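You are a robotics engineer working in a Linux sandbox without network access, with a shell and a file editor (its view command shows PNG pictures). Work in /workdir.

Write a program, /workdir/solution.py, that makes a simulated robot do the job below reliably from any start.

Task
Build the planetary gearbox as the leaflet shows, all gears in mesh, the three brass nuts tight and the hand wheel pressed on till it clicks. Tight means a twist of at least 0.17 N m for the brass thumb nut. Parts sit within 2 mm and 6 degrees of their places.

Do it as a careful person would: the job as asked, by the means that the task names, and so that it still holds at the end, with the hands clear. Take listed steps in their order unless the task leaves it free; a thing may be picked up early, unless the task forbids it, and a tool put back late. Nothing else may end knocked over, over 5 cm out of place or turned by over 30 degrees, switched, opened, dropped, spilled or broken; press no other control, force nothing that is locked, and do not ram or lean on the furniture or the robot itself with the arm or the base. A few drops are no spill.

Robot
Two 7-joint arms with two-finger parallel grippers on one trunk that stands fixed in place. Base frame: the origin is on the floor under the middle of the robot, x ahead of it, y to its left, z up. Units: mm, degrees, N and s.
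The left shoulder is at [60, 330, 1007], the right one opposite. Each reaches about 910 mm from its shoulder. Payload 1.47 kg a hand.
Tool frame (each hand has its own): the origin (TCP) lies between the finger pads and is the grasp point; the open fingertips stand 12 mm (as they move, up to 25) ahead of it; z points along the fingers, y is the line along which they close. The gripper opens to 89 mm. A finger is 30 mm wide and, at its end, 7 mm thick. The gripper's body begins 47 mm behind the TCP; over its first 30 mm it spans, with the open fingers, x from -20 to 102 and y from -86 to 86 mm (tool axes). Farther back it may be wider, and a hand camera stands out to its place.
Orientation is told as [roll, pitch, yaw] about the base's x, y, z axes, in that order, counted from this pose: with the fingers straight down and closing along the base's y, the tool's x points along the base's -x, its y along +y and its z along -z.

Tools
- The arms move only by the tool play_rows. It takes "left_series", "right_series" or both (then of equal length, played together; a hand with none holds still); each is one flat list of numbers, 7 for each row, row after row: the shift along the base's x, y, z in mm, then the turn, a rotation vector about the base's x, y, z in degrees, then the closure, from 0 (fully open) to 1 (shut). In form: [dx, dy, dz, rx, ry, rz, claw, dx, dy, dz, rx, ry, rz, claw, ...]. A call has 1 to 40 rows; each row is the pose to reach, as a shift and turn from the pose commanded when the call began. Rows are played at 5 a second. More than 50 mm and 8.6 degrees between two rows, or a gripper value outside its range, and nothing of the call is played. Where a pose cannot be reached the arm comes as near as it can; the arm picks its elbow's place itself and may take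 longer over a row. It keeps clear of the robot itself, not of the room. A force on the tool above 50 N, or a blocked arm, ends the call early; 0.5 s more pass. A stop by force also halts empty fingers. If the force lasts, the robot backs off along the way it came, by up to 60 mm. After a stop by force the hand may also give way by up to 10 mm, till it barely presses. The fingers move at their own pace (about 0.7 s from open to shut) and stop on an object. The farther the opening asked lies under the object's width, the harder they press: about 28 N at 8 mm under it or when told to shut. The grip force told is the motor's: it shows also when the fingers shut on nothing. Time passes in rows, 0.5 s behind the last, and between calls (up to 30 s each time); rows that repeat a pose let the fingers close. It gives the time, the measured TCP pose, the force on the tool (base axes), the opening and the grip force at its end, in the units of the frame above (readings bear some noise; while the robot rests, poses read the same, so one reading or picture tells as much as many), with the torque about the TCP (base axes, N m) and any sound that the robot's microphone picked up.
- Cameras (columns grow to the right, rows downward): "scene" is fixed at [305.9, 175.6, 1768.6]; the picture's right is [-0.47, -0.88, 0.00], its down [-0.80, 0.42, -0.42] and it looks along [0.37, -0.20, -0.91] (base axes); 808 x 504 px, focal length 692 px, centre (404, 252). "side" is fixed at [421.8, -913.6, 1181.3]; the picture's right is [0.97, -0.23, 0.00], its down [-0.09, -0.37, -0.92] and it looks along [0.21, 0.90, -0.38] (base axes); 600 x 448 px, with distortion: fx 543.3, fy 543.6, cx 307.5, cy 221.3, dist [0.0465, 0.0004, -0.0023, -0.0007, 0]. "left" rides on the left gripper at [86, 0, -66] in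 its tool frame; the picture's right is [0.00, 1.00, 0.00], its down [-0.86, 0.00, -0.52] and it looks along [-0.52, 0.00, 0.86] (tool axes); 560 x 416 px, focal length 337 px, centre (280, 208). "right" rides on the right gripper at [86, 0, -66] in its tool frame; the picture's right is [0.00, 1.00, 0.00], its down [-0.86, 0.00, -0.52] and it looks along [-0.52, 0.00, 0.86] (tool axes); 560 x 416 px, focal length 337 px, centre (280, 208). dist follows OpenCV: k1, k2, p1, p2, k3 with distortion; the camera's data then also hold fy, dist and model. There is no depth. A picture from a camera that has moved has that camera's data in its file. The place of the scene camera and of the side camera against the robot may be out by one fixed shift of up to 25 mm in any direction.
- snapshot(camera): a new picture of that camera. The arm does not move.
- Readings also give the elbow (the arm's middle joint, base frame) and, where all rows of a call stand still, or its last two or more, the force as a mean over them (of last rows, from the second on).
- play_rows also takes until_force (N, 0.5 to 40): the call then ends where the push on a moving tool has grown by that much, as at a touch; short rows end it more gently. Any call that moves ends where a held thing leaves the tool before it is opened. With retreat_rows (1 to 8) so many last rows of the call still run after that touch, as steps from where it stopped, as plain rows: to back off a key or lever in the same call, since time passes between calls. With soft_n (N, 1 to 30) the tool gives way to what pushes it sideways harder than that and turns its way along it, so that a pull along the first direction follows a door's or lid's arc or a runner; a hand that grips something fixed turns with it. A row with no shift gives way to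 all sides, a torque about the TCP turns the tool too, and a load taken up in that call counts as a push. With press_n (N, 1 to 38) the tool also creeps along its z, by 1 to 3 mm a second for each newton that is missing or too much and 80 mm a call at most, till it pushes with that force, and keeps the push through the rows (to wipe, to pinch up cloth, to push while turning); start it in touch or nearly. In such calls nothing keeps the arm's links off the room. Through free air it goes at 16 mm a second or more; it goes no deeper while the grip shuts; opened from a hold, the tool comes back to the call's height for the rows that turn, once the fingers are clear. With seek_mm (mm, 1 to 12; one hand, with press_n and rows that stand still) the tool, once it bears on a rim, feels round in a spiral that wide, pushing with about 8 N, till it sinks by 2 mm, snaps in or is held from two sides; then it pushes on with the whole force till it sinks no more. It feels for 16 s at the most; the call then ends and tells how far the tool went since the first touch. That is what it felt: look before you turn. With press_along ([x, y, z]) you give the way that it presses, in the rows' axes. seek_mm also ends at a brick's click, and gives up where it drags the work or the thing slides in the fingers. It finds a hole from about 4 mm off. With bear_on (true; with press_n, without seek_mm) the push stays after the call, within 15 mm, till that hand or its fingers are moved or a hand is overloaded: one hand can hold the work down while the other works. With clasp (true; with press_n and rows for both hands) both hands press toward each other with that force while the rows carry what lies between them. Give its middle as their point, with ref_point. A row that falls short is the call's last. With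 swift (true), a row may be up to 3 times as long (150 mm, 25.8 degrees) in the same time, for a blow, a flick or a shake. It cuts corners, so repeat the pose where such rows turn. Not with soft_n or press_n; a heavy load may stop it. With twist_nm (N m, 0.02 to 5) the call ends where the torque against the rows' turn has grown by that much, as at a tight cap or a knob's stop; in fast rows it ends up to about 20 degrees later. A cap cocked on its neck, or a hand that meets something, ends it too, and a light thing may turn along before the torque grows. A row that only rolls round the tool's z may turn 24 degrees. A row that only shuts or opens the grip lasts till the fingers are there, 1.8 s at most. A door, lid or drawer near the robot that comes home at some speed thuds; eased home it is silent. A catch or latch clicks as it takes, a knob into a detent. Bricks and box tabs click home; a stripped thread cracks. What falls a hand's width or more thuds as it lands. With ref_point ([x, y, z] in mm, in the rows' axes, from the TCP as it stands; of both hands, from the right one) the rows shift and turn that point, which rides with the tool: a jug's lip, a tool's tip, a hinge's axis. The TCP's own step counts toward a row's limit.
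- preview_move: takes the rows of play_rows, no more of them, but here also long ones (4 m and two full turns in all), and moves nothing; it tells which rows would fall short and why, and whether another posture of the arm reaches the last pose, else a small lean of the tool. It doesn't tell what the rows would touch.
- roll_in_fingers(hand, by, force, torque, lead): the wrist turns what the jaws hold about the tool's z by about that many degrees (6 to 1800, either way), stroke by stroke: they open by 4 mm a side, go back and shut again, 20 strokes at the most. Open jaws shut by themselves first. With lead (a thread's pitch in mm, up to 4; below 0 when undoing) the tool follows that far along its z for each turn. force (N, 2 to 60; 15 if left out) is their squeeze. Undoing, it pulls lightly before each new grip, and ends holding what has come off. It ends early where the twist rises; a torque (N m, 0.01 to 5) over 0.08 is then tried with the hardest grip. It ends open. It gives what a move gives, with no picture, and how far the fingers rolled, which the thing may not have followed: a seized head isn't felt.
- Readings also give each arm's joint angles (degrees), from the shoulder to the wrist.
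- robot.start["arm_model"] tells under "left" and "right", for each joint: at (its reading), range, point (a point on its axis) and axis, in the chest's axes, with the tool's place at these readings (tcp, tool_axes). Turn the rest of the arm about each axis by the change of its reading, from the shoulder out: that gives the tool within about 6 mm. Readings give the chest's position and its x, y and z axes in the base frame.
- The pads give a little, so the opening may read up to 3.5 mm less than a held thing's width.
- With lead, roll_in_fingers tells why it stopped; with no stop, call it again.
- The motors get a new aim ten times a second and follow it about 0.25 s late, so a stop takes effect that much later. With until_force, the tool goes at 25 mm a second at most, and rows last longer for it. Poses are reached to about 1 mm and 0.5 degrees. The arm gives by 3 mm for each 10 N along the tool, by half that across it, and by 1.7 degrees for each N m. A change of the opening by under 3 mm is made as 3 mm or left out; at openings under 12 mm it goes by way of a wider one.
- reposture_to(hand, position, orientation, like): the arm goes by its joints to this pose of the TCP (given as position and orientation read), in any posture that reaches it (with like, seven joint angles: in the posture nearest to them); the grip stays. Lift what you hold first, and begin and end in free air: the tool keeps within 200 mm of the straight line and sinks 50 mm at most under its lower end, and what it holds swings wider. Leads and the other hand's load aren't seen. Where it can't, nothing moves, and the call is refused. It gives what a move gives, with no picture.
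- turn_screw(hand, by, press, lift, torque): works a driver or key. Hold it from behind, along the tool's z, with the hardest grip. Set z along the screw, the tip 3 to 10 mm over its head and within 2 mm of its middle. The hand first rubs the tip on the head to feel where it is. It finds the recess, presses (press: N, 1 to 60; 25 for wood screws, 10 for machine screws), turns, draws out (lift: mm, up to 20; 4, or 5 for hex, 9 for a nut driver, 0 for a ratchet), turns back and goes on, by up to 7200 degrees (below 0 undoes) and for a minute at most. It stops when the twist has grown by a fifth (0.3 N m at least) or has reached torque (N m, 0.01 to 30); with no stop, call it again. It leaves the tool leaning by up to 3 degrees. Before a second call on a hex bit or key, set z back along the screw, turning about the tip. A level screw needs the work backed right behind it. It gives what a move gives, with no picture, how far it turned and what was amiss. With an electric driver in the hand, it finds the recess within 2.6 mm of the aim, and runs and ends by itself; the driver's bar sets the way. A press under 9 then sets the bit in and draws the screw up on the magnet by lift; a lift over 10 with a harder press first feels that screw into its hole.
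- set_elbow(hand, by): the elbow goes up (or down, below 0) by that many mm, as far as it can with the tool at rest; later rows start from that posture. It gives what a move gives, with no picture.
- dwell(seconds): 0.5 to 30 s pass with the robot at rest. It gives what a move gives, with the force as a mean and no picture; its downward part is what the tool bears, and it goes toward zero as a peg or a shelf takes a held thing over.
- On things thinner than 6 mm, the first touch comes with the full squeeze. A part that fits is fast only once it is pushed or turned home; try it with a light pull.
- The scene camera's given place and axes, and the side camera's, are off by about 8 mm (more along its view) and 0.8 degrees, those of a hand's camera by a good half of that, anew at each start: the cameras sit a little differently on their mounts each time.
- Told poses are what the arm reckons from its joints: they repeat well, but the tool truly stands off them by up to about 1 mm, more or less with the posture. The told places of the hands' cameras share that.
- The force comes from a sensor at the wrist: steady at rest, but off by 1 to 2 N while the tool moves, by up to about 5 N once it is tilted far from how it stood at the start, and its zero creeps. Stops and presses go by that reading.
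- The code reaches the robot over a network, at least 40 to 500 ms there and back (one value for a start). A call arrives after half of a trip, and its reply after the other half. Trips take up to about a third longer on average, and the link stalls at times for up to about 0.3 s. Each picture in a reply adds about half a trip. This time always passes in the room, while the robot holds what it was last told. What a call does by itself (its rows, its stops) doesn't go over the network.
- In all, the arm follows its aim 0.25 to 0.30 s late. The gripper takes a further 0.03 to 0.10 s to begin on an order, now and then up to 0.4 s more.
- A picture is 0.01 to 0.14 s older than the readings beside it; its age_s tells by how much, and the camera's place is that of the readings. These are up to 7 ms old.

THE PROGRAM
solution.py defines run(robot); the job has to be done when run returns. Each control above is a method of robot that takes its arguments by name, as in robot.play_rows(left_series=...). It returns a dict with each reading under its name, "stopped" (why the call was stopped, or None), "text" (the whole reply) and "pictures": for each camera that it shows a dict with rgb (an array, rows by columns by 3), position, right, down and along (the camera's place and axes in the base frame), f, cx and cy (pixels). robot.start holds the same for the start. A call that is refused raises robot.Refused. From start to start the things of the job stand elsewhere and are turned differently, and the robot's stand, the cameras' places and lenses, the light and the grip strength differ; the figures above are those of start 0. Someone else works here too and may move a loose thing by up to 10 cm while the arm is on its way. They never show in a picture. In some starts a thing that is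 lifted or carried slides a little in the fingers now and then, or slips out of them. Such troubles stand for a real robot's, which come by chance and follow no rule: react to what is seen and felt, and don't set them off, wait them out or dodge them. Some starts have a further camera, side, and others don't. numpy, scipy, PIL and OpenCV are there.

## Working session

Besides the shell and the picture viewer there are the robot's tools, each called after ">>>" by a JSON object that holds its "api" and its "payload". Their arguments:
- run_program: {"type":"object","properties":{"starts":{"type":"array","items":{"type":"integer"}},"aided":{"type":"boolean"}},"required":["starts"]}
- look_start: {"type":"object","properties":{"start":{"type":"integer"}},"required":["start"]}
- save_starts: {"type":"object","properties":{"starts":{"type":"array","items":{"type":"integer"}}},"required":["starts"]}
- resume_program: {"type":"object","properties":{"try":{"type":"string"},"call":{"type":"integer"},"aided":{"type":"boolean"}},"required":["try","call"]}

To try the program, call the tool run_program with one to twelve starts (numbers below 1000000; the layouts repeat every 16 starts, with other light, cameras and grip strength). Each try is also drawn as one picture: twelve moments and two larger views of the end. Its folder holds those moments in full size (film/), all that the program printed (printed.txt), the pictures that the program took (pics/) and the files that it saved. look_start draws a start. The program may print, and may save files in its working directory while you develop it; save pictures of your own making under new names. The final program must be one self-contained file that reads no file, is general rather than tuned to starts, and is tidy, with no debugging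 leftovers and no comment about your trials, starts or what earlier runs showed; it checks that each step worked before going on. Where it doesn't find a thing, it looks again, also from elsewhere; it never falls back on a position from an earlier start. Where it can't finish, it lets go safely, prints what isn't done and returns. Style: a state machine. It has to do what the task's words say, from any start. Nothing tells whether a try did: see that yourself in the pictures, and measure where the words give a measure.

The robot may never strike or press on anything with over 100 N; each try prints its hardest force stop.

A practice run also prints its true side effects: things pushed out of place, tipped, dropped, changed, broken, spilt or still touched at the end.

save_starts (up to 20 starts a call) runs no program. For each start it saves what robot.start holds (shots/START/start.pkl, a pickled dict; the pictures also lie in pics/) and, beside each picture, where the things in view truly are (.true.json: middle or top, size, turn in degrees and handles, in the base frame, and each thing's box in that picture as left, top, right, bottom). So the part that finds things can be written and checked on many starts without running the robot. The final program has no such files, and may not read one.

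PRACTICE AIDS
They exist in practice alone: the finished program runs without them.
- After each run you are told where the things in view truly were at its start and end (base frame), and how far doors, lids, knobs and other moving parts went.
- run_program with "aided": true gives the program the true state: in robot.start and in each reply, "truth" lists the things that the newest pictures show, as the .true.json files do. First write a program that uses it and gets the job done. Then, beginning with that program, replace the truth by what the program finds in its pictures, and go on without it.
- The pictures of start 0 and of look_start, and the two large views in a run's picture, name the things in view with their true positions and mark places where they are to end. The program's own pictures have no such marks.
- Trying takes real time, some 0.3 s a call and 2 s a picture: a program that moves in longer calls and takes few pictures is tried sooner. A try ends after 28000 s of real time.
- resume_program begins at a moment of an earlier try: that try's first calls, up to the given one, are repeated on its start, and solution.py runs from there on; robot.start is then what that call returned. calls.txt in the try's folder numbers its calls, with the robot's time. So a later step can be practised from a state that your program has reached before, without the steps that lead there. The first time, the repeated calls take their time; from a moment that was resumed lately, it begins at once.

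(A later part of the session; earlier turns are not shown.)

```bash
cd /workdir/dev/src; cat 60_finding.py
```

```text
# ---------------------------------------------------------------- finding things

# Colours are log ratios of red and of blue to green, counted from those of the board; shadows hardly change them.
WOOD = vec(0.33, -0.28)
GREY = vec(0.16, 0.04)
HUES = {"teal": 180, "blue": 135, "yellow": -76, "orange": -37, "red": -2}
TINTS = {
    RING: ("teal",), OUTPUT_CARRIER: ("blue",), MIDDLE_CARRIER: ("yellow",), NUT: ("yellow", "grey"),
    PLANET: ("orange",), WHEEL: ("red",), BASE: ("grey",), COVER: ("grey",), STAND: ("grey",),
    LARGE_BEARING: ("grey",), SUN: ("grey",), SMALL_BEARING: ("grey", "red"), SPACER: ("grey",),
}
SHINY = (LARGE_BEARING, SMALL_BEARING, SUN)
TOP_HEAVY = (NUT, WHEEL)


def disc(radius):
    return cv2.getStructuringElement(cv2.MORPH_ELLIPSE, (2 * int(round(radius)) + 1,) * 2)


def opened(mask, radius):
    return cv2.morphologyEx(mask.astype(np.uint8), cv2.MORPH_OPEN, disc(radius))


def length(image):
    return np.hypot(image[..., 0], image[..., 1])


def wood_colour(light, chroma):
    """The commonest colour among the brighter pixels of a wide picture."""
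    colours = chroma[light > np.median(light)]
    counts, *edges = np.histogram2d(*colours.T, bins=50, range=[(-1, 1), (-1.4, 0.6)])
    peak = np.unravel_index(cv2.GaussianBlur(counts, (0, 0), 1).argmax(), counts.shape)
    guess = vec(edges[0][peak[0]], edges[1][peak[1]]) + 0.02
    return np.median(colours[norm(colours - guess, axis=1) < 0.1], 0)


def find_board(view):
    """The pose of the board's top in a wide picture; its known length tells how far below the camera it is."""
    light, chroma = view.colours()
    wood = wood_colour(light, chroma)
    brightness = np.median(light[length(chroma - wood) < 0.08])
    green = (length(chroma - wood + WOOD) < 0.14) & (light > brightness - 0.9)
    _, labels, stats, _ = cv2.connectedComponentsWithStats(opened(green, 3))
    for label in 1 + np.argsort(-stats[1:, cv2.CC_STAT_AREA])[:3]:
        spots = view.on_level(np.argwhere(labels == label)[:, ::-1], view.eye[2] - 1000)
        corners = cv2.boxPoints(cv2.minAreaRect(spots[:, :2].astype(np.float32)))
        short, long = sorted((corners[1] - corners[0], corners[2] - corners[1]), key=norm)
        middle = view.eye + (vec(*corners.mean(0), spots[0, 2]) - view.eye) * 2 * GREEN_HALF[1] / norm(long)
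        if abs(norm(short) / norm(long) - GREEN_HALF[0] / GREEN_HALF[1]) < 0.05:
            pose = frame(middle, join(wrap(bearing_of(short), 180)))
            pose = fit(BOARD, pose, [view], vec(30, 30, 30, 0.01, 0.01, 5), spans=(5, 4, 3, 2))
            if support(BOARD, pose, [view]) > 0.3:
                return pose
    return None


def find_leaflet(view, board):
    """The leaflet's pose, from the step between paper and wood along its lower edge and its sides."""
    light, chroma = view.colours()
    paper = np.clip(length(chroma - wood_colour(light, chroma)) / 0.2, 0, 1).astype(np.float32)
    half = LEAFLET_SIZE[0] / 2
    border = [(0, y, 0, 0, 1) for y in np.linspace(-half + 8, half - 8, 24)]
    border += [(0, side * half, z, -side, 0) for z in np.linspace(10, 130, 8) for side in (1, -1)]
    border = np.array(border)
    inward = np.c_[0 * border[:, 0], border[:, 3:]] * 5
    places = carry(board, np.array([(GREEN_HALF[0] + x, y, -BOARD_THICKNESS)
                                    for x in range(5, 160, 4) for y in range(-240, 241, 5)]))
    best = (-1, None)
    for heading in np.arange(-26, 26.1, 2) + heading_of(board):
        axes = turn(UP * heading) @ turn((0, LEAFLET_LEAN, 0))
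        inner, outer = (view.lookup(paper, places[:, None] + (border[:, :3] + way) @ axes.T)
                        for way in (inward, -inward))
        step = (inner - outer).mean(1)
        if step.max() > best[0]:
            best = (step.max(), frame(places[step.argmax()], axes))
    return fit(LEAFLET, best[1], [view], vec(5, 5, 0.01, 0.01, 0.01, 1), spans=(3, 2, 2))


def read(bench, view):
    """Mark what the view shows: 1 for a thing, -1 for bare board or table, 0 where there is no telling."""
    view.board, to_board = bench.board, inverse(bench.board)
    eye = carry(to_board, view.eye).astype(np.float32)
    rays = (view.rays(view.pixels()) @ to_board[:3, :3].T).astype(np.float32)
    top, foot = (eye[:2] + rays[..., :2] * (z - eye[2]) / np.minimum(rays[..., 2:], -0.05)
                 for z in (0, -BOARD_THICKNESS))
    fringe = 1.5 + 1.5 / view.scale(view.on_level(view.centre, bench.level))
    depth, foot_depth = (np.minimum(*np.moveaxis(GREEN_HALF - abs(spots), -1, 0)) for spots in (top, foot))
    on_board, on_table = depth > fringe, depth < -fringe
    view.on_side = ~on_board & (foot_depth > -fringe)
    clear = ~masked_off(bench, view)
    view.known = clear & (on_board | cv2.inRange(foot, *map(tuple, bench.table)).astype(bool))
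    chroma, light, wood = against_background(view, view.known & on_board, view.known & on_table & ~view.on_side)
    along = chroma @ wood / (wood @ wood)
    from_board = np.maximum(length(chroma) / 0.09, light / 0.6)
    from_wood = length(chroma - np.clip(along, 0.9, 1.35)[..., None] * wood) / 0.19
    from_either = length(chroma - np.clip(along, 0, 1.5)[..., None] * wood) / 0.2
    odd = np.where(on_board, from_board, np.where(on_table, from_wood, from_either))
    usual = cv2.medianBlur(cv2.resize(light, None, fx=1 / 12, fy=1 / 12, interpolation=cv2.INTER_AREA), 5)
    dimness = cv2.resize(np.clip(usual, -0.6, 0.3), light.shape[::-1]) - light
    odd = np.maximum(odd, dimness / np.where(view.on_side, 1.8, 1.05))
    view.foreground = np.clip(4 * (odd - 1), np.clip(4 * dimness - 1.5, -1, -0.1), 1).astype(np.float32) * view.known
    view.woodiness = np.uint8(100 * np.clip(along, 0, 1))
    view.wooden = np.where(clear, np.where((from_wood < 1) & (light > -1), 1, -1), 0).astype(np.int8)
    offset = chroma - GREY.astype(np.float32)
    nearest = np.argmax([offset @ polar(1, angle)[:2].astype(np.float32) for angle in HUES.values()], 0)
    view.tints = np.where(length(offset) > 0.3, nearest, len(HUES)).astype(np.uint8)
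    view.likeness = {}


def tinted(view, tint):
    return (view.tints == [*HUES, "grey"].index(tint)).view(np.uint8)


def against_background(view, on_board, on_table):
    """The view's colours and brightness counted from the bare board's, and the colour of the wood."""
    light, chroma = view.colours()
    areas = [area[::3, ::3] for area in (on_board, on_table)]
    board, wood = (np.median(chroma[::3, ::3][area], 0) if area.sum() > 400 else None for area in areas)
    if board is None:
        board = 0 * WOOD if wood is None else wood - WOOD
    if wood is None or norm(wood - board - WOOD) > 0.2:
        wood = board + WOOD
    lights = light[::3, ::3][areas[0] | areas[1]]
    brightness = np.percentile(lights, 60) if len(lights) else np.median(light)
    return chroma - np.float32(board), light - np.float32(brightness), np.float32(wood - board)


def align_board(bench, views, turn_slack=0.001, others=()):
    """Set the board on the border between green and wood that the views show, and read them anew."""
    borders = [copy.copy(view) for view in views]
    for border in borders:
        border.tone = np.dstack([np.float32(border.woodiness)] * 2)
    bench.board = fit(BOARD, bench.board, borders, vec(5, 5, 0.001, 0.001, 0.001, turn_slack), (10, 7, 5, 3, 2), others)
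    for view in views:
        read(bench, view)


def table_around(bench, views):
    """How far the table's top goes on before and beside the board, as far as that matters."""
    table = bench.table.copy()
    for end, axis in ((0, 0), (0, 1), (1, 1)):
        away = np.arange(8, 170.0)
        local = np.full((len(away), 60, 3), -BOARD_THICKNESS)
        local[..., axis] = (2 * end - 1) * (BOARD_HALF[axis] + away[:, None])
        local[..., 1 - axis] = np.linspace(-1, 1, 60) * BOARD_HALF[1 - axis]
        votes = sum(view.lookup(np.float32(view.wooden), carry(bench.board, local)).sum(1) for view in views)
        table[end, axis] = local[max(np.cumsum(votes).argmax() - 2, 0), 0, axis]
    return table


def masked_off(bench, view):
    """The pixels taken up by the hand, the leaflet and the prop behind it."""
    coarse = view.pixels(4)
    rays = view.rays(coarse.reshape(-1, 2))
    to_sheet = inverse(bench.leaflet)
    eye, local = carry(to_sheet, view.eye), rays @ to_sheet[:3, :3].T
    spot = eye - local * eye[0] / np.maximum(local[:, :1], 1e-3)
    mask = (abs(spot[:, 1:] - (0, LEAFLET_SIZE[1] / 2)) < LEAFLET_SIZE / 2 + 9).all(1)
    foot = carry(inverse(level_pose(bench.leaflet)), view.on_level(coarse.reshape(-1, 2), bench.leaflet[2, 3]))
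    mask |= (foot[:, 0] > 0) & (abs(foot[:, 1]) < LEAFLET_SIZE[0] / 2 + 12 + foot[:, 0])
    mask |= view.behind_fingers(view.eye + 400 * rays, margin=2.5)
    mask = mask.reshape(coarse.shape[:2]).astype(np.float32)
    return cv2.resize(mask, view.rgb.shape[1::-1]) > 0.2


def likeness(view, shape):
    """The foreground, where it has the colour of a part. Bright steel mirrors the ground, so that counts less."""
    key = TINTS[shape], shape in SHINY
    if key not in view.likeness:
        matching = np.any([tinted(view, tint) for tint in TINTS[shape]], 0)
        values = np.where(matching | (view.foreground < 0), view.foreground, -0.15 * view.foreground)
        view.likeness = {key: np.maximum(values, -0.4 if shape in SHINY else -1)}
    return view.likeness[key]


def cell_of(shape):
    return max(0.7, shape.size / 16)


def square_grid(count):
    steps = np.arange(-count, count + 1.0)
    return np.stack(np.meshgrid(steps, steps), -1)


def facing_plane(view, place):
    """Two directions across the line of sight to a place."""
    sight = unit(place - view.eye)
    across = unit(np.cross(view.axes[:, 1], sight))
    return np.array([across, np.cross(sight, across)])


def silhouette(view, shape, pose, points):
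    """Which of the points lie on a line of sight through the part."""
    to_part = inverse(pose)
    beyond = carry(to_part, view.eye + 2 * (points.reshape(-1, 3) - view.eye))
    return shape.hides(beyond, carry(to_part, view.eye), margin=0.3).reshape(points.shape[:-1])


def likely_poses(shape, near, reach, views, attitudes, levels):
    """For each attitude the resting pose whose silhouettes cover most of the part's colour, the best first."""
    step = cell_of(shape)
    inner = int(shape.size / step) + 2
    outer = int((reach + 25) / step)
    shifts = square_grid(int(reach / step)).reshape(-1, 2) * step
    shifts = np.c_[shifts, 0 * shifts[:, 0]][norm(shifts, axis=1) <= reach]
    levels, patches = levels(near + shifts, shape.radius), []
    for view in views:
        basis = facing_plane(view, near)
        patch = view.lookup(likeness(view, shape), near + square_grid(inner + outer) @ basis * step)
        patches.append((view, basis, patch, near + square_grid(inner) @ basis * step))
    found = []
    for axes in attitudes:
        pose = frame(near - axes[:, 2] * shape.height / 2, axes)
        lowest = shape.lowest(pose)
        moves = np.vstack([shifts[where] + UP * (level - lowest) for level, where in levels])
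        total = np.zeros(len(moves))
        for view, basis, patch, plane in patches:
            cover = cv2.matchTemplate(patch, silhouette(view, shape, pose, plane).astype(np.float32), cv2.TM_CCORR)
            sight = near - view.eye
            cells = moves @ basis.T / step / (1 + moves @ sight / (sight @ sight))[:, None]
            columns, rows = np.clip(np.round(cells).astype(int) + outer, 0, 2 * outer).T
            total += cover[rows, columns]
        found.append((total.max(), shifted(pose, moves[total.argmax()])))
    return [pose for _, pose in sorted(found, key=lambda item: -item[0])]


def lean_of(shape, pose):
    """How far a part is tilted from the nearest way in which it lies flat."""
    tilt = tilt_of(pose)
    return min(tilt, 180 - tilt) if shape in TOP_HEAVY else tilt


def best_heading(shape, pose, views, others, span=2):
    if not shape.period:
        return pose
    step = np.degrees(0.7 * span / views[0].scale(pose[:3, 3]) / min(shape.radius, 50))
    turns = np.linspace(0, shape.period, int(np.ceil(shape.period / step)), endpoint=False)
    return max((pose @ spin(angle) for angle in turns), key=lambda p: support(shape, p, views, others, span))


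class Match:
    """A part fitted to the views from a rough pose, and rated by how well they bear it out."""

    def __init__(self, shape, pose, views, others, slack, spans):
        self.shape = shape
        self.pose, seen = fit_with_play(shape, pose, views, slack, spans, others)
        shares = np.concatenate([confirmed(view, shape, pose, others) for pose, view in zip(seen, views)])
        self.support = shares.sum() / max(len(shares), 25)
        evidence = max((shares - 0.25).sum() / len(views), 1)
        self.discord = max(norm((pose - self.pose)[:3, 3]) for pose in seen)
        values, in_colour = np.concatenate([coverage(shape, pose, view) for pose, view in zip(seen, views)], 1)
        self.fill = values.sum() / max(np.maximum(abs(values), 0.2).sum(), 1)
        self.area = np.maximum(values, 0).sum() * cell_of(shape) ** 2 / len(views)
        self.coloured = in_colour.sum() > 0.06 * (values > 0).sum()
        self.standing = lean_of(shape, self.pose) < 0.1
        self.merit = (0.6 * self.support + 0.25 * np.log(evidence) + 0.15 * self.fill + 0.2 * np.log(max(self.area, 1))
                      - 0.05 * max(self.discord - 1, 0) + 0.09 * self.standing)

    @property
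    def body(self):
        """How well the part's colour fills its outline; very clear edges make up for some of that."""
        return self.fill + max(self.support - 0.6, 0)

    @property
    def likely(self):
        return self.support > 0.4 and self.body > 0.15 and self.coloured and self.discord < 5

    @property
    def sure(self):
        return self.likely and self.support > 0.56 and self.body > 0.3


def coverage(shape, pose, view):
    """The likeness within a part's silhouette, and where that shows the part's main tint."""
    step, middle = cell_of(shape), shape.middle(pose)
    plane = middle + square_grid(int(shape.size / step) + 2) @ facing_plane(view, middle) * step
    values, in_colour = (view.lookup(image, plane) for image in (likeness(view, shape), tinted(view, TINTS[shape][0])))
    return np.array([values, in_colour * (values > 0)])[:, silhouette(view, shape, pose, plane)]


def settled(bench, shape, pose, views, others):
    """The match for a pose that is nearly right; a part that stands on the board or the table stands level.

    Some poses look much the same, but a part does not sink into the bench, nor a carrier lie on its pins.
    """
    slack = vec(6, 6, 4 if len(views) > 1 else 0.2, 6, 6, 20)
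    match = Match(shape, pose, views, others, slack, (4, 3, 2, 2))
    sunk = bench.sunk(shape, match.pose)
    if 0.8 < sunk < 6 and lean_of(shape, match.pose) > 12:
        sight = sum(unit(view.eye - match.pose[:3, 3]) for view in views)
        lifted = Match(shape, shifted(match.pose, sight * sunk / sight[2]), views, others,
                       vec(6, 6, 0.1, 6, 6, 20), (4, 3, 2, 2))
        if lifted.support > match.support - 0.05 and bench.sunk(shape, lifted.pose) < sunk / 2:
            match = lifted
    match.pose = shape.righted(match.pose)
    match.merit -= 0.08 * max(bench.sunk(shape, match.pose) - 1.5, 0)
    if shape in CARRIERS and tilt_of(match.pose) > 90:
        match.merit -= 0.12
    middle = shape.middle(match.pose)
    floor = float(bench.floor(middle))
    if lean_of(shape, match.pose) < 12 and abs(middle[2] - shape.height / 2 - floor) < 4.5:
        standing = Match(shape, shape.laid_on(floor, match.pose), views, others,
                         vec(6, 6, 0.001, 0.001, 0.001, 20), (4, 3, 2, 2))
        skin = carry(standing.pose, shape.skin)
        feet = skin[skin[:, 2] < floor + BOARD_THICKNESS - 1]
        if standing.support > match.support - 0.06 and bench.floor(feet + (middle - feet) * 0.1).max() <= floor:
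            return standing
    return match


def refine(bench, shape, pose, views, others):
    """The match for a rough pose. One view alone cannot tell a part's height."""
    slack = vec(6, 6, 4 if len(views) > 1 else 0.2, 6, 6, 20)
    wide = int(np.clip(3 * views[0].scale(pose[:3, 3]), 3, 8))
    pose = best_heading(shape, pose, views, others, wide)
    pose, seen = fit_with_play(shape, pose, views, slack, (wide, wide, 4, 3), others)
    pose = pose @ inverse(seen[0]) @ best_heading(shape, seen[0], views[:1], others)
    return settled(bench, shape, pose, views, others)


def flat_attitudes(shape):
    return [np.eye(3)] + ([] if shape.reversible else [turn((180, 0, 0))])


def leaning_attitudes(shape):
    tilts = (8, 16, 26) if shape.radius > 45 else range(15, 91 if shape.reversible else 151, 15)
    return [turn(polar(tilt, way)) for tilt in tilts for way in range(0, 360, 20)]


def search(bench, shape, near, reach, views, attitudes, without=None):
    """The best match of a part lying near a place in one of the attitudes."""
    poses = []
    for pose in likely_poses(shape, near, reach, views, attitudes, bench.levels):
        if len(poses) < 5 and all(angle_between(pose[:3, 2], other[:3, 2]) > 300 / shape.size for other in poses):
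            poses.append(pose)
    others = bench.blockers(near, without)
    return max((refine(bench, shape, pose, views, others) for pose in poses), key=lambda match: match.merit)


def polish(bench, match, views, without=None):
    """Shake a match out of the false fits that look-alike edges offer."""
    shape, random = match.shape, np.random.default_rng(0)
    others = bench.blockers(shape.middle(match.pose), without)
    since_better = 0
    while since_better < (8 if match.sure else 20) and match.support < 0.8:
        step = random.normal(size=6) * np.repeat((1.6, 130 / shape.size), 3)
        other = refine(bench, shape, nudged(match.pose, shape.middle(match.pose), np.eye(3), step), views, others)
        since_better = 0 if other.merit > match.merit + 0.015 else since_better + 1
        match = max(match, other, key=lambda match: match.merit)
    return match


def views_of(bench, place, radius, views, without=None):
    """Up to three views that show a place well, from sides that differ."""
    points = place + np.array([polar(radius, angle, z) for angle in range(0, 360, 45) for z in (-6, 10)])
    others = [item for item in bench.blockers(place, without) if norm((item[1][:3, 3] - place)[:2]) > radius + 10]
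    rated = [(view.shows(points, others).mean(), view) for view in views]
    rated = [(share ** 4 * unit(view.eye - place)[2] / norm(view.eye - place), view)
             for share, view in rated if share > 0.6]
    chosen = []
    for _, view in sorted(rated, key=lambda item: -item[0]):
        if len(chosen) < 3 and all(angle_between(view.eye - place, other.eye - place) > 12 for other in chosen):
            chosen.append(view)
    return chosen


def stamp(mask, view, thing):
    """Mark the pixels that a thing accounts for."""
    points = carry(thing.pose, thing.shape.skin)
    radius = (3.5 + thing.doubt) * view.scale(thing.middle)
    pixels = view.project(points)
    pixels = pixels[((pixels > -radius) & (pixels < view.size + radius)).all(1)]
    for x, y in np.unique(np.round(pixels / 2).astype(int), axis=0) * 2:
        cv2.circle(mask, (int(x), int(y)), int(radius + 1.5), 1, -1)


class Blob:
    """A patch of one colour that nothing known accounts for."""

    def __init__(self, bench, view, tint, mask):
        self.view, self.tint, self.where = view, tint, np.nonzero(mask)
        pixels = np.argwhere(mask)[:, ::-1]
        self.spots = view.on_level(pixels, float(bench.floor(view.on_level(pixels.mean(0), bench.level))) + 9)
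        self.place = self.spots.mean(0)
        self.radius = norm(self.spots - self.place, axis=1).max()
        self.area = len(pixels) / view.scale(self.place) ** 2
        self.cut = view.known[cv2.dilate(mask.astype(np.uint8), disc(2)) > 0].mean() < 0.98 or (
            (pixels.min(0) < 2) | (pixels.max(0) > view.size - 3)).any()


def blobs_in(bench, view, explained):
    scale = view.scale(view.on_level(view.centre, bench.level))
    fresh = (view.foreground > 0) & (explained == 0)
    found = []
    for tint in [*HUES, "grey"]:
        mask = cv2.morphologyEx(tinted(view, tint) * fresh, cv2.MORPH_CLOSE, disc(1.2 * scale))
        count, labels, stats, _ = cv2.connectedComponentsWithStats(opened(mask, 1.6 * scale))
        found += [Blob(bench, view, tint, labels == k) for k in range(1, count) if stats[k, 4] > 45 * scale ** 2]
    return [blob for blob in found if blob.area > 55 and view.on_side[blob.where].mean() < 0.8]


def identify(bench, blob, views):
    """The best match of any part that a blob may belong to."""
    shapes = [shape for shape, tints in TINTS.items()
              if blob.tint in tints and shape is not BASE and blob.area > 0.3 * shape.radius ** 2]
    if not shapes:
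        return None
    views = views_of(bench, blob.place, min(blob.radius, 45), views) or [blob.view]
    matches = []
    for attitudes in (flat_attitudes, leaning_attitudes):
        for shape in shapes:
            reach = min(abs(blob.radius - shape.radius), 30) + shape.height / 3 + 9
            matches.append(search(bench, shape, blob.place, reach, views, attitudes(shape)))
        matches.sort(key=lambda match: -match.merit - match.coloured)
        if matches[0].sure and matches[0].standing and matches[0].area > 0.7 * blob.area:
            return matches[0]
    matches = [polish(bench, match, views) for match in matches[:3] if match.merit > matches[0].merit - 0.4]
    return max((match for match in matches if match.likely), key=lambda match: match.merit, default=None)


def clutter(blob):
    """A stand-in for something that is no part of the job, to keep the hands off it."""
    shape = Shape("clutter", min(1.5 * blob.radius, 45))
    outline = np.unique(np.round((blob.spots - blob.place)[:, :2] / 4), axis=0) * 4
    shape.skin = np.array([(x, y, z) for x, y in outline for z in np.linspace(2, shape.height, 5)])
    return Thing(shape, frame(blob.place - UP * 9), doubt=2.0)


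def still_there(bench, thing, views):
    """Whether the views leave room for a thing where it was; two of them also correct its pose."""
    views = views_of(bench, thing.middle, min(thing.shape.radius, 45), views, thing)
    if not views or thing.shape not in TINTS:
        return not views
    if len(views) == 1:
        return coverage(thing.shape, thing.pose, views[0])[0].sum() >= 0
    match = settled(bench, thing.shape, thing.pose, views, bench.blockers(thing.middle, thing))
    if match.sure:
        thing.pose, thing.doubt = match.pose, 0.0
    return match.sure


def examine(bench, thing, views):
    """Make sure of how a part lies, from close views of it."""
    shape = thing.shape
    match = settled(bench, shape, thing.pose, views, bench.blockers(thing.middle, thing))
    if shape in TOP_HEAVY or not (match.standing and match.support > 0.7):
        rivals = [search(bench, shape, thing.middle, 8, views, attitudes(shape), thing)
                  for attitudes in (flat_attitudes, leaning_attitudes)]
        match = polish(bench, max([match] + rivals, key=lambda match: match.merit), views, thing)
    thing.pose = match.pose
    return match.sure


def last_look(bench, thing, view):
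    """The match of a thing in the view of the hand that is about to take it, which may see it a little aside."""
    others, best = bench.blockers(thing.middle, thing), None
    for shift in [0 * UP] + [polar(2.5, angle) for angle in range(0, 360, 60)]:
        match = Match(thing.shape, shifted(thing.pose, shift), [view], others,
                      vec(3, 3, 0.001, 0.001, 0.001, 4), (6, 4, 3, 2, 2))
        if best is None or match.support > best.support + 0.08:
            best = match
    return best


def changes(view, before, level):
    """Where a view differs from an earlier one from about the same place, as a foreground."""
    earlier = before.lookup(before.tone, view.on_level(view.pixels(), level))
    earlier *= np.median(view.tone / np.maximum(earlier, 1), (0, 1))
    excess = np.maximum(cv2.erode(earlier, disc(1)) - view.tone, view.tone - cv2.dilate(earlier, disc(1)))
    return np.clip(excess.max(2) / 5 - 1, -0.5, 1)


def update(bench, views, near=UP, reach=np.inf):
    """Bring the loose things within some reach of a place up to date with what the views show."""
    bench.things = [thing for thing in bench.things
                    if norm((thing.middle - near)[:2]) > reach or still_there(bench, thing, views)]
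    explained = {view: np.zeros_like(view.tints) for view in views}
    for view, thing in itertools.product(views, bench.around()):
        stamp(explained[view], view, thing)
    blobs = [blob for view in views for blob in blobs_in(bench, view, explained[view])
             if norm((blob.place - near)[:2]) < reach + 20]
    unknown = []
    for blob in sorted(blobs, key=lambda blob: (blob.cut, blob.tint == "grey", -blob.area)):
        if (explained[blob.view][blob.where] > 0).mean() > 0.5:
            continue
        if sum(norm(other.place - blob.place) < 15 for other in unknown) > 1:
            continue
        match = identify(bench, blob, views)
        if match and not bench.overlaps(match.shape, match.pose):
            thing = bench.add(match.shape, match.pose)
            for view in views:
                stamp(explained[view], view, thing)
        else:
            unknown.append(blob)
    for blob in unknown:
        votes = [view.lookup(view.foreground * (1 - explained[view]), blob.spots[None, ::3]).mean() for view in views]
        if blob.area > 120 and sum(vote > 0.3 for vote in votes) > 1 and sum(votes) > 0:
            bench.things.append(clutter(blob))
            for view in views:
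                stamp(explained[view], view, bench.things[-1])
```

```bash
cd /workdir/dev/src; cat 90_job.py 70_setup.py
```

```text
# ---------------------------------------------------------------- the job, as a state machine

MESH_TOLERANCE = 0.8
MOST_TROUBLES = 8
MOST_STATES = 50


class Job(Fitter):
    """Each state is a method that does its work and returns the next state."""

    def __init__(self, robot):
        super().__init__(robot)
        self.base_placed = self.checked_again = self.ending = False
        self.part = self.plan = self.pending = None
        self.keep_off, self.to_move = [], []
        self.let_go_at = np.inf
        self.states = self.searches = 0

    @property
    def step(self):
        built = len(self.bench.built)
        return STEPS[built] if built < len(STEPS) else None

    def run(self):
        state = self.start
        while state:
            self.states += 1
            try:
                state = state()
            except Exception as trouble:
                print(f"{state.__name__}: {trouble}")
                self.troubles += 1
                state = self.finish if self.ending else self.recover
            if self.troubles > MOST_TROUBLES or self.states > MOST_STATES:
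                self.progress()
                state = None if self.ending else self.finish
        self.report()

    def progress(self):
        """A step forward gives the next one its full share of tries."""
        self.troubles = self.states = self.searches = 0
        self.keep_off, self.checked_again = [], False

    def start(self):
        self.set_up()
        self.to_move = [thing for thing in self.bench.things if self.bench.may_fall(thing)]
        self.progress()
        return self.make_room

    def make_room(self):
        """The base stands too far off to be worked on from above; clear a nearer place for it."""
        places = work_places(self.bench, self.arms)
        if not places:
            raise Trouble("there is no place to work on the base")
        (place, crowd), start = places[0], self.bench.base.pose
        self.keep_off = [Thing(BASE, shifted(place, (start - place)[:3, 3] * share)) for share in (0, 0.35, 0.7)]
        if not crowd:
            return self.shift_base
        self.part = self.find(crowd[0])
        return self.plan_move if self.part else self.make_room

    def shift_base(self):
        bench, place = self.bench, self.keep_off[0].pose
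        self.look_around(place[:3, 3])
        if things_in_way(bench, place):
            return self.make_room
        self.plan = plan_shifting_base(bench, self.arms, place)
        if self.plan is None:
            raise Trouble("there is no way to take the base")
        self.take(self.plan)
        self.set_down(self.plan.rest)
        for arm in sorted(self.arms, key=lambda arm: arm is not self.plan.arm):
            self.trim_arm(arm)
        self.base_placed, self.plan = True, None
        self.progress()
        return self.choose

    def find(self, thing):
        """The thing as it lies now; if it has gone, the bench around is looked over."""
        found = self.inspect(thing)
        self.misses = 0 if found else self.misses + 1
        if found is None:
            self.look_around(thing.middle)
        return found

    def secure(self):
        """Move a part that may creep off the table's edge, or has fallen on the gearbox, to a safe place."""
        thing = self.to_move.pop()
        self.part = thing in self.bench.things and self.find(thing)
        self.plan = self.part and plan_moving(self.bench, self.arms, self.part)
        return self.move_part if self.plan else self.choose

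    def choose(self):
        """Find a part for the next step, and a way to get it to its seat."""
        bench = self.bench
        if not self.base_placed:
            return self.make_room
        if self.to_move:
            return self.secure
        if self.pending or not self.step:
            return self.pending or self.finish
        parts = bench.loose(self.step.shape)
        if not parts:
            return self.search
        self.part = self.find(min(parts, key=lambda part: norm(part.middle - bench.base.middle) + 200 * part.doubt))
        if self.part is None:
            return self.choose
        self.plan = plan_fitting(bench, self.arms, self.part, self.step)
        return self.fetch if self.plan else self.plan_move

    def search(self):
        """Look the whole bench over again, each time from other places."""
        self.searches += 1
        if self.searches > 3:
            return self.finish
        shift = (-55, 50, -100)[self.searches - 1]
        update(self.bench, [view for arm in self.arms for view in self.survey_views(arm, shift)])
        self.look_around(self.bench.base.middle)
        return self.review

    def plan_move(self):
        """Plan to set the part down where it is easier to take, or else to get a neighbour out of its way."""
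        bench, part = self.bench, self.part
        for takers in (arms_for(bench, self.arms, self.step) if self.base_placed else [], []):
            self.plan = plan_moving(bench, self.arms, part, self.keep_off, takers)
            if self.plan:
                return self.move_part
        neighbours = sorted((thing for thing in bench.things if thing.shape in GRIPS and thing is not part),
                            key=lambda thing: norm(thing.middle - part.middle) - thing.shape.radius)
        for neighbour in neighbours[:3]:
            neighbour = neighbour in bench.things and self.find(neighbour)
            if not neighbour:
                return self.choose
            self.plan = plan_moving(bench, self.arms, neighbour, self.keep_off + [Thing(part.shape, part.pose, 60)])
            if self.plan:
                return self.move_part
        raise Trouble(f"there is no way to take the {part.shape.name}")

    def move_part(self):
        """Move a part; if it was upright already, its place was no good, so it does not come back there."""
        thing = self.plan.thing
        if tilt_of(thing.pose) < 5:
            self.keep_off.append(Thing(thing.shape, thing.pose))
        self.take(self.plan)
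        self.set_down(self.plan.rest)
        return self.choose

    def fetch(self):
        for arm in self.arms:
            arm.sounds = ""
        self.take(self.plan)
        return self.fit_part

    def fit_part(self):
        if self.step.shape is NUT:
            self.start_nut(self.plan.seat)
        else:
            self.let_go_at = self.insert(self.step, self.plan.seat)
        return self.check

    def check(self):
        """See that the part sits in its place; push it if it stands proud, take it again if it lies wrong."""
        bench, step, arm, seat = self.bench, self.step, self.plan.arm, self.plan.seat
        views = self.seat_views(arm, step.shape, seat)
        match = self.sight_seated(step, seat, views)
        pose, slides = inverse(bench.base.pose) @ match.pose, step.shape not in (NUT, WHEEL)
        if not match.likely or tilt_of(pose) > (20 if slides else 8) or abs(norm(pose[:2, 3]) - norm(seat[:2, 3])) > 4:
            raise Trouble(f"the {step.shape.name} is not in its place")
        if slides and (pose[2, 3] - step.height > (7 if self.let_go_at < 1.5 else 1.2) or tilt_of(pose) > 6):
            if all(self.push(step, pose, step.height, force) > 1.5 for force in (10, 20, 30)):
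                bench.add(step.shape, match.pose)
                raise Trouble(f"the {step.shape.name} stands proud")
            views = self.seat_views(arm, step.shape, seat)
            match = self.sight_seated(step, seat, views)
            pose = inverse(bench.base.pose) @ match.pose if match.likely else pose
        bench.built.append(Thing(step.shape, level_pose(shifted(pose, UP * (step.height - pose[2, 3])))))
        self.sight_floating(views[-1])
        self.last_looks, self.plan = [(arm, view) for view in views], None
        self.pending = {NUT: self.tighten_nut, WHEEL: self.press}.get(step.shape)
        self.progress()
        return self.mesh_planets if self.step and self.step.shape is RING else self.choose

    def mesh_planets(self):
        """Set the three planets so that the ring can drop over them."""
        planets = top_stage(self.bench)[1]
        for attempt in range(6):
            if max(map(clash_with_ring, planets)) < MESH_TOLERANCE + 0.06 * attempt:
                break
            self.true_up(max(planets, key=off_station))
        return self.choose

    def tighten_nut(self):
        """A nut that comes tight early may be cocked, so then its height is felt."""
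        nut, step = self.bench.built[-1], STEPS[len(self.bench.built) - 1]
        start, midway, home = [shifted(nut.pose, UP * (step.height - share * NUT_TRAVEL - nut.pose[2, 3]))
                               for share in (0, 0.5, 1)]
        rolled, tight = self.tighten(nut)
        nut.pose = home if tight else midway
        if not tight:
            raise Trouble("the nut has not come tight")
        if rolled < FULL_RUN and self.push(step, start, home[2, 3], 5) > NUT_TRAVEL / 2:
            raise Trouble("the nut is stuck above the cover")
        self.pending = None
        return self.choose

    def press(self):
        self.press_wheel(self.bench.built[-1])
        self.pending = None
        return self.choose

    def recover(self):
        """Free the hands, see how things lie, and take the step up again."""
        bench = self.bench
        if bench is None or not bench.things and not bench.built:
            return self.start
        places = [arm.pose[:3, 3] * FLAT + UP * bench.level for arm in self.arms
                  if norm(arm.aim[:3, 3] - arm.rest_pose()[:3, 3]) > 30]
        self.free_hands()
        self.locate_base()
        for place in places:
            self.look_around(place)
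        lost = self.plan and self.plan.thing.shape
        if self.base_placed and lost in TINTS and bench.lacks(lost):
            return self.search_gearbox
        return self.review

    def search_gearbox(self):
        """A part has got lost on its way; it may lie on the gearbox, even in its seat."""
        bench, shape = self.bench, self.plan.thing.shape
        match = self.find_on_gearbox(shape)
        if match is None:
            return self.search
        pose = inverse(bench.base.pose) @ match.pose
        for seat in seats_for(bench, self.step) if shape is self.step.shape and not self.checked_again else []:
            miss = inverse(seat) @ pose
            if (norm(miss[:2, 3]) < 4 and miss[2, 3] < self.step.entry - self.step.height + 3 and tilt_of(miss) < 15
                    and abs(heading_of(miss)) <= (4 if shape.radius > STUD_CIRCLE else 15)):
                self.checked_again, self.let_go_at, self.plan.seat = True, np.inf, seat
                return self.check
        stray = bench.add(shape, match.pose)
        if shape is not self.step.shape:
            self.to_move.append(stray)
        return self.review

    def review(self):
        """Measure again how the gears stand before going on, unless a part lies on them."""
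        if self.bench.strays():
            return self.choose
        if floating(self.bench):
            self.sight_floating(self.view_from_above(self.nearest_arm(self.bench.base.middle)))
        return self.mesh_planets if self.step and self.step.shape is RING else self.choose

    def finish(self):
        """Let go of what is held, and take the hands clear."""
        self.ending = True
        if self.bench:
            self.free_hands()
            for arm in self.arms:
                self.park(arm)
        return None

    def report(self):
        built = self.bench.built if self.bench else []
        undone = [f"the {built[-1].shape.name} is not fast"] if self.pending else []
        undone += [f"the {step.shape.name} is not fitted" for step in STEPS[len(built):]]
        print("Not done: " + "; ".join(undone) if undone else "The gearbox is built.")


def run(robot):
    Job(robot).run()
# ---------------------------------------------------------------- getting about and looking

FINGERS_SHUT = 24.8
SHARP_SUPPORT = 0.78


class Worker:
    """Both arms at the bench: moving about safely and looking at things."""

    def __init__(self, robot):
        self.robot = robot
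        self.arms = [Arm(robot, "left"), Arm(robot, "right")]
        self.bench = None
        self.misses = self.troubles = 0

    def travel(self, arm, goal, opening=None, load=None, without=None):
        """Take the hand to a pose over everything in the way, with the other arm parked."""
        for other in self.arms:
            if other is not arm and norm(other.aim[:3, 3] - other.rest_pose()[:3, 3]) > 30:
                self.park(other)
        if load is None:
            arm.raise_elbow()
        gap = arm.gap if opening is None else max(opening, arm.gap)
        if not arm.follow(self.bench.route(arm, goal, gap, load, without), opening):
            raise Trouble(f"the {arm.side} arm did not get through")

    def park(self, arm):
        arm.raise_elbow()
        if not arm.follow(self.bench.route(arm, arm.rest_pose(), arm.gap)):
            raise Trouble(f"the {arm.side} arm did not get back")
        if abs(arm.reading("joint angles")[2]) > 15:
            arm.reposture()

    def look(self, arm):
        view = arm.look()
        read(self.bench, view)
        return view

    def look_from(self, arm, pose, opening=WIDEST):
        self.travel(arm, pose, opening)
        return self.look(arm)

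    def overhead(self, arm, target, distance, lean=31):
        """A pose with the camera more or less straight above a target."""
        return arm.within_reach(arm.viewpoint(target, distance, arm.azimuth(target), arm.lean(target, lean)))

    def wide_views(self):
        """Views of the whole bench: from the scene camera first, then from the raised hands."""
        for _ in range(2):
            yield View(self.robot.snapshot(camera="scene")["pictures"]["scene"])
        for arm in self.arms:
            ahead = arm.shoulder * (1, 0, 1) + (540, 0, 200)
            if arm.move(arm.within_reach(frame(ahead, tool_axes(0, (0, -38, 0)))), 0):
                yield arm.look()
            arm.reposture()

    def find_bench(self):
        for view in self.wide_views():
            board = find_board(view)
            if board is not None:
                bench = Bench(board)
                bench.leaflet = find_leaflet(view, board)
                read(bench, view)
                match = find_base(bench, view, board[:3, 3], 200)
                if match.likely:
                    bench.base = Thing(BASE, match.pose)
                    self.bench = bench
                    return
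        raise Trouble("the board and the base are not to be seen")

    def calibrate_hand(self, arm):
        """Find the hand camera's true mount from views all round the base, and the board's height by touch."""
        bench = self.bench
        for distance in (330, 290, 370):
            arm.mount, arm.clarity = np.eye(4), 1.0
            views = [self.look_from(arm, self.overhead(arm, bench.base.pose[:3, 3], distance))]
            matches = [find_base(bench, views[0], bench.base.pose[:3, 3], 120, range(-40, 41, 20))]
            if not matches[0].likely:
                continue
            bench.follow_base(matches[0].pose)
            heading = heading_of(bench.base.pose)
            for pose in bench.viewpoints(arm, carry(bench.base.pose, UP * HOUSING_TOP), 215)[::2]:
                views.append(self.look_from(arm, pose))
                matches.append(find_base(bench, views[-1], bench.base.pose[:3, 3], 45, (-6, 6), [heading]))
            views, sightings = zip(*[(view, match.pose) for view, match in zip(views, matches) if match.likely])
            pose, arm.mount = calibrate(views, sightings, bench.base.pose, level_known=False)
            shares = [support(BASE, pose, [view]) for view in views]
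            if len(views) < 4 or min(shares) < max(0.38, 0.75 * np.median(shares)):
                continue
            bench.follow_base(pose)
            read(bench, views[0])
            level = self.touch_board(arm, views[0])
            pose, arm.mount = calibrate(views, [pose] * len(views), shifted(pose, UP * (level - bench.level)), True)
            bench.follow_base(pose)
            arm.clarity = np.clip(np.median(shares) / SHARP_SUPPORT, 0.65, 1)
            for view in views:
                view.clarity = arm.clarity
            return list(views)
        raise Trouble(f"the {arm.side} camera could not be set on the base")

    def touch_board(self, arm, view):
        """The height of the board, felt with shut fingers on a spot that the view shows to be bare."""
        bench = self.bench
        around = np.array([polar(r, angle) for r in (0, 10, 20, 30) for angle in range(0, 360, 20)])
        spots = carry(bench.board, np.array([(x, y, 0) for x in range(-115, 0, 10) for y in range(-250, 251, 10)]))
        bare = (view.lookup(view.foreground, spots[:, None] + around) < -0.5).mean(1)
        tools = [frame(spot + UP * fingertip(0), tool_axes(arm.azimuth(spot)))
                 for spot in spots[np.lexsort((norm(spots - bench.base.middle, axis=1), -np.round(bare, 1)))]]
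        tried = []
        for tool in tools:
            above = shifted(tool, UP * 16)
            if len(tried) > 2 or any(norm(tool[:3, 3] - place) < 30 for place in tried) or not arm.reaches(above, 20):
                continue
            if bench.clearance(above, 0, bench.cloud(tool[:3, 3], 200)) < 14:
                continue
            tried.append(tool[:3, 3])
            try:
                self.travel(arm, above, 0)
            except Trouble:
                continue
            arm.shift(-UP * 30, stride=1.2, until_force=4)
            arm.shift(-UP * 1.5)
            level, felt = arm.pose[2, 3] - FINGERS_SHUT, arm.force[2] > 1.5
            arm.shift(UP * 30)
            if felt and abs(level - bench.level) < 9:
                return level
        raise Trouble("the board could not be felt")

    def survey_views(self, arm, shift=0):
        """Views from above of the arm's half of the bench."""
        places = [(-192, 110, 310, 22), (-192, 330, 310, 22), (60, 330, 330, 31), (60, 110, 330, 31)]
        targets = [(carry(self.bench.board, vec(x, arm.sign * (y + shift), 0)), *rest) for x, y, *rest in places]
        return [self.look_from(arm, self.overhead(arm, *target), 0) for target in targets]

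    def set_up(self):
        """Set both hand cameras on the base, and take stock of the bench."""
        for arm in self.arms:
            arm.reposture()
        self.find_bench()
        bench, views, wide = self.bench, [], []
        for arm in self.arms:
            views += self.calibrate_hand(arm)
            wide += self.survey_views(arm)
        views += wide
        for _ in range(2):
            align_board(bench, views, turn_slack=2)
        bench.table = table_around(bench, wide)
        for view in views:
            read(bench, view)
        update(bench, views)

    def nearest_arm(self, place):
        return min(self.arms, key=lambda arm: norm(place - arm.shoulder))

    def close_views(self, arm, place, distance=165, without=None):
        """Two views of a place, from sides that differ and with little in the way; from others after a mishap."""
        points = place + np.array([polar(12, angle) for angle in range(0, 360, 45)])
        rated = []
        for pose in self.bench.viewpoints(arm, place, distance):
            eye = (pose @ arm.camera)[:3, 3]
            hidden = sum(shape.hides(carry(inverse(other), points), carry(inverse(other), eye)).mean()
                         for shape, other in self.bench.blockers(place, without))
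            hidden += behind_board(self.bench.board, np.vstack([points, (points + place) / 2]) - UP * 4, eye).mean()
            swivel = abs(wrap(bearing_of(pose[:3, 0]) - arm.azimuth(place)))
            rated.append((3 * hidden + norm(eye - place) / 100 + swivel / 400, eye - place, pose))
        pairs = [(a[0] + b[0] + max(0, 36 - angle_between(a[1], b[1])) / 12, a[2], b[2])
                 for a, b in itertools.combinations(rated, 2)]
        if not pairs:
            raise Trouble("there is no room for a close look")
        pair = sorted(pairs, key=lambda pair: pair[0])[min((self.misses + self.troubles) % 6, len(pairs) - 1)]
        poses = sorted(pair[1:], key=lambda pose: angle_between(pose[:3, 0], arm.aim[:3, 0]))
        return [self.look_from(arm, pose) for pose in poses]

    def inspect(self, thing):
        """Look closely where a part was last seen. Gives the part as it lies there now, if it does."""
        bench, place = self.bench, thing.middle
        views = self.close_views(self.nearest_arm(place), place, 155 + thing.shape.radius, thing)
        if abs(bench.inside(place)) < 40 + thing.shape.radius:
            align_board(bench, views, others=bench.blockers(place))
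        update(bench, views, place, 55 + thing.shape.radius)
        found = min(bench.loose(thing.shape), key=lambda other: norm(other.middle - place), default=None)
        if found is None or norm(found.middle - place) > 25:
            return None
        if not examine(bench, found, views):
            bench.things.remove(found)
            return None
        return found

    def look_around(self, place):
        """Look over the surroundings of a place from higher up."""
        update(self.bench, self.close_views(self.nearest_arm(place), place, 310), place, 150)


def find_base(bench, view, near, reach, heights=(0,), headings=range(0, 90, 10)):
    """The best match of the base in one view, standing at one of the heights above the board as known."""
    matches = []
    for level in bench.level + np.array(heights):
        middle = view.on_level(view.project(near * FLAT + UP * (bench.level + 20)), level + 20) + UP * 22
        for within in (reach, 25):
            pose = likely_poses(BASE, middle, within, [view], [join(heading) for heading in headings],
                                lambda middles, _: [(level, slice(None))])[0]
            middle = BASE.middle(pose)
        slack = vec(30, 30, 15 if len(heights) > 1 else 0.1, 0.1, 0.1, 30)
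        matches += [Match(BASE, pose @ spin(quarter), [view], (), slack, (9, 7, 5, 4, 3, 2))
                    for quarter in range(0, 360, 90)]
    return max(matches, key=lambda match: match.support)
```

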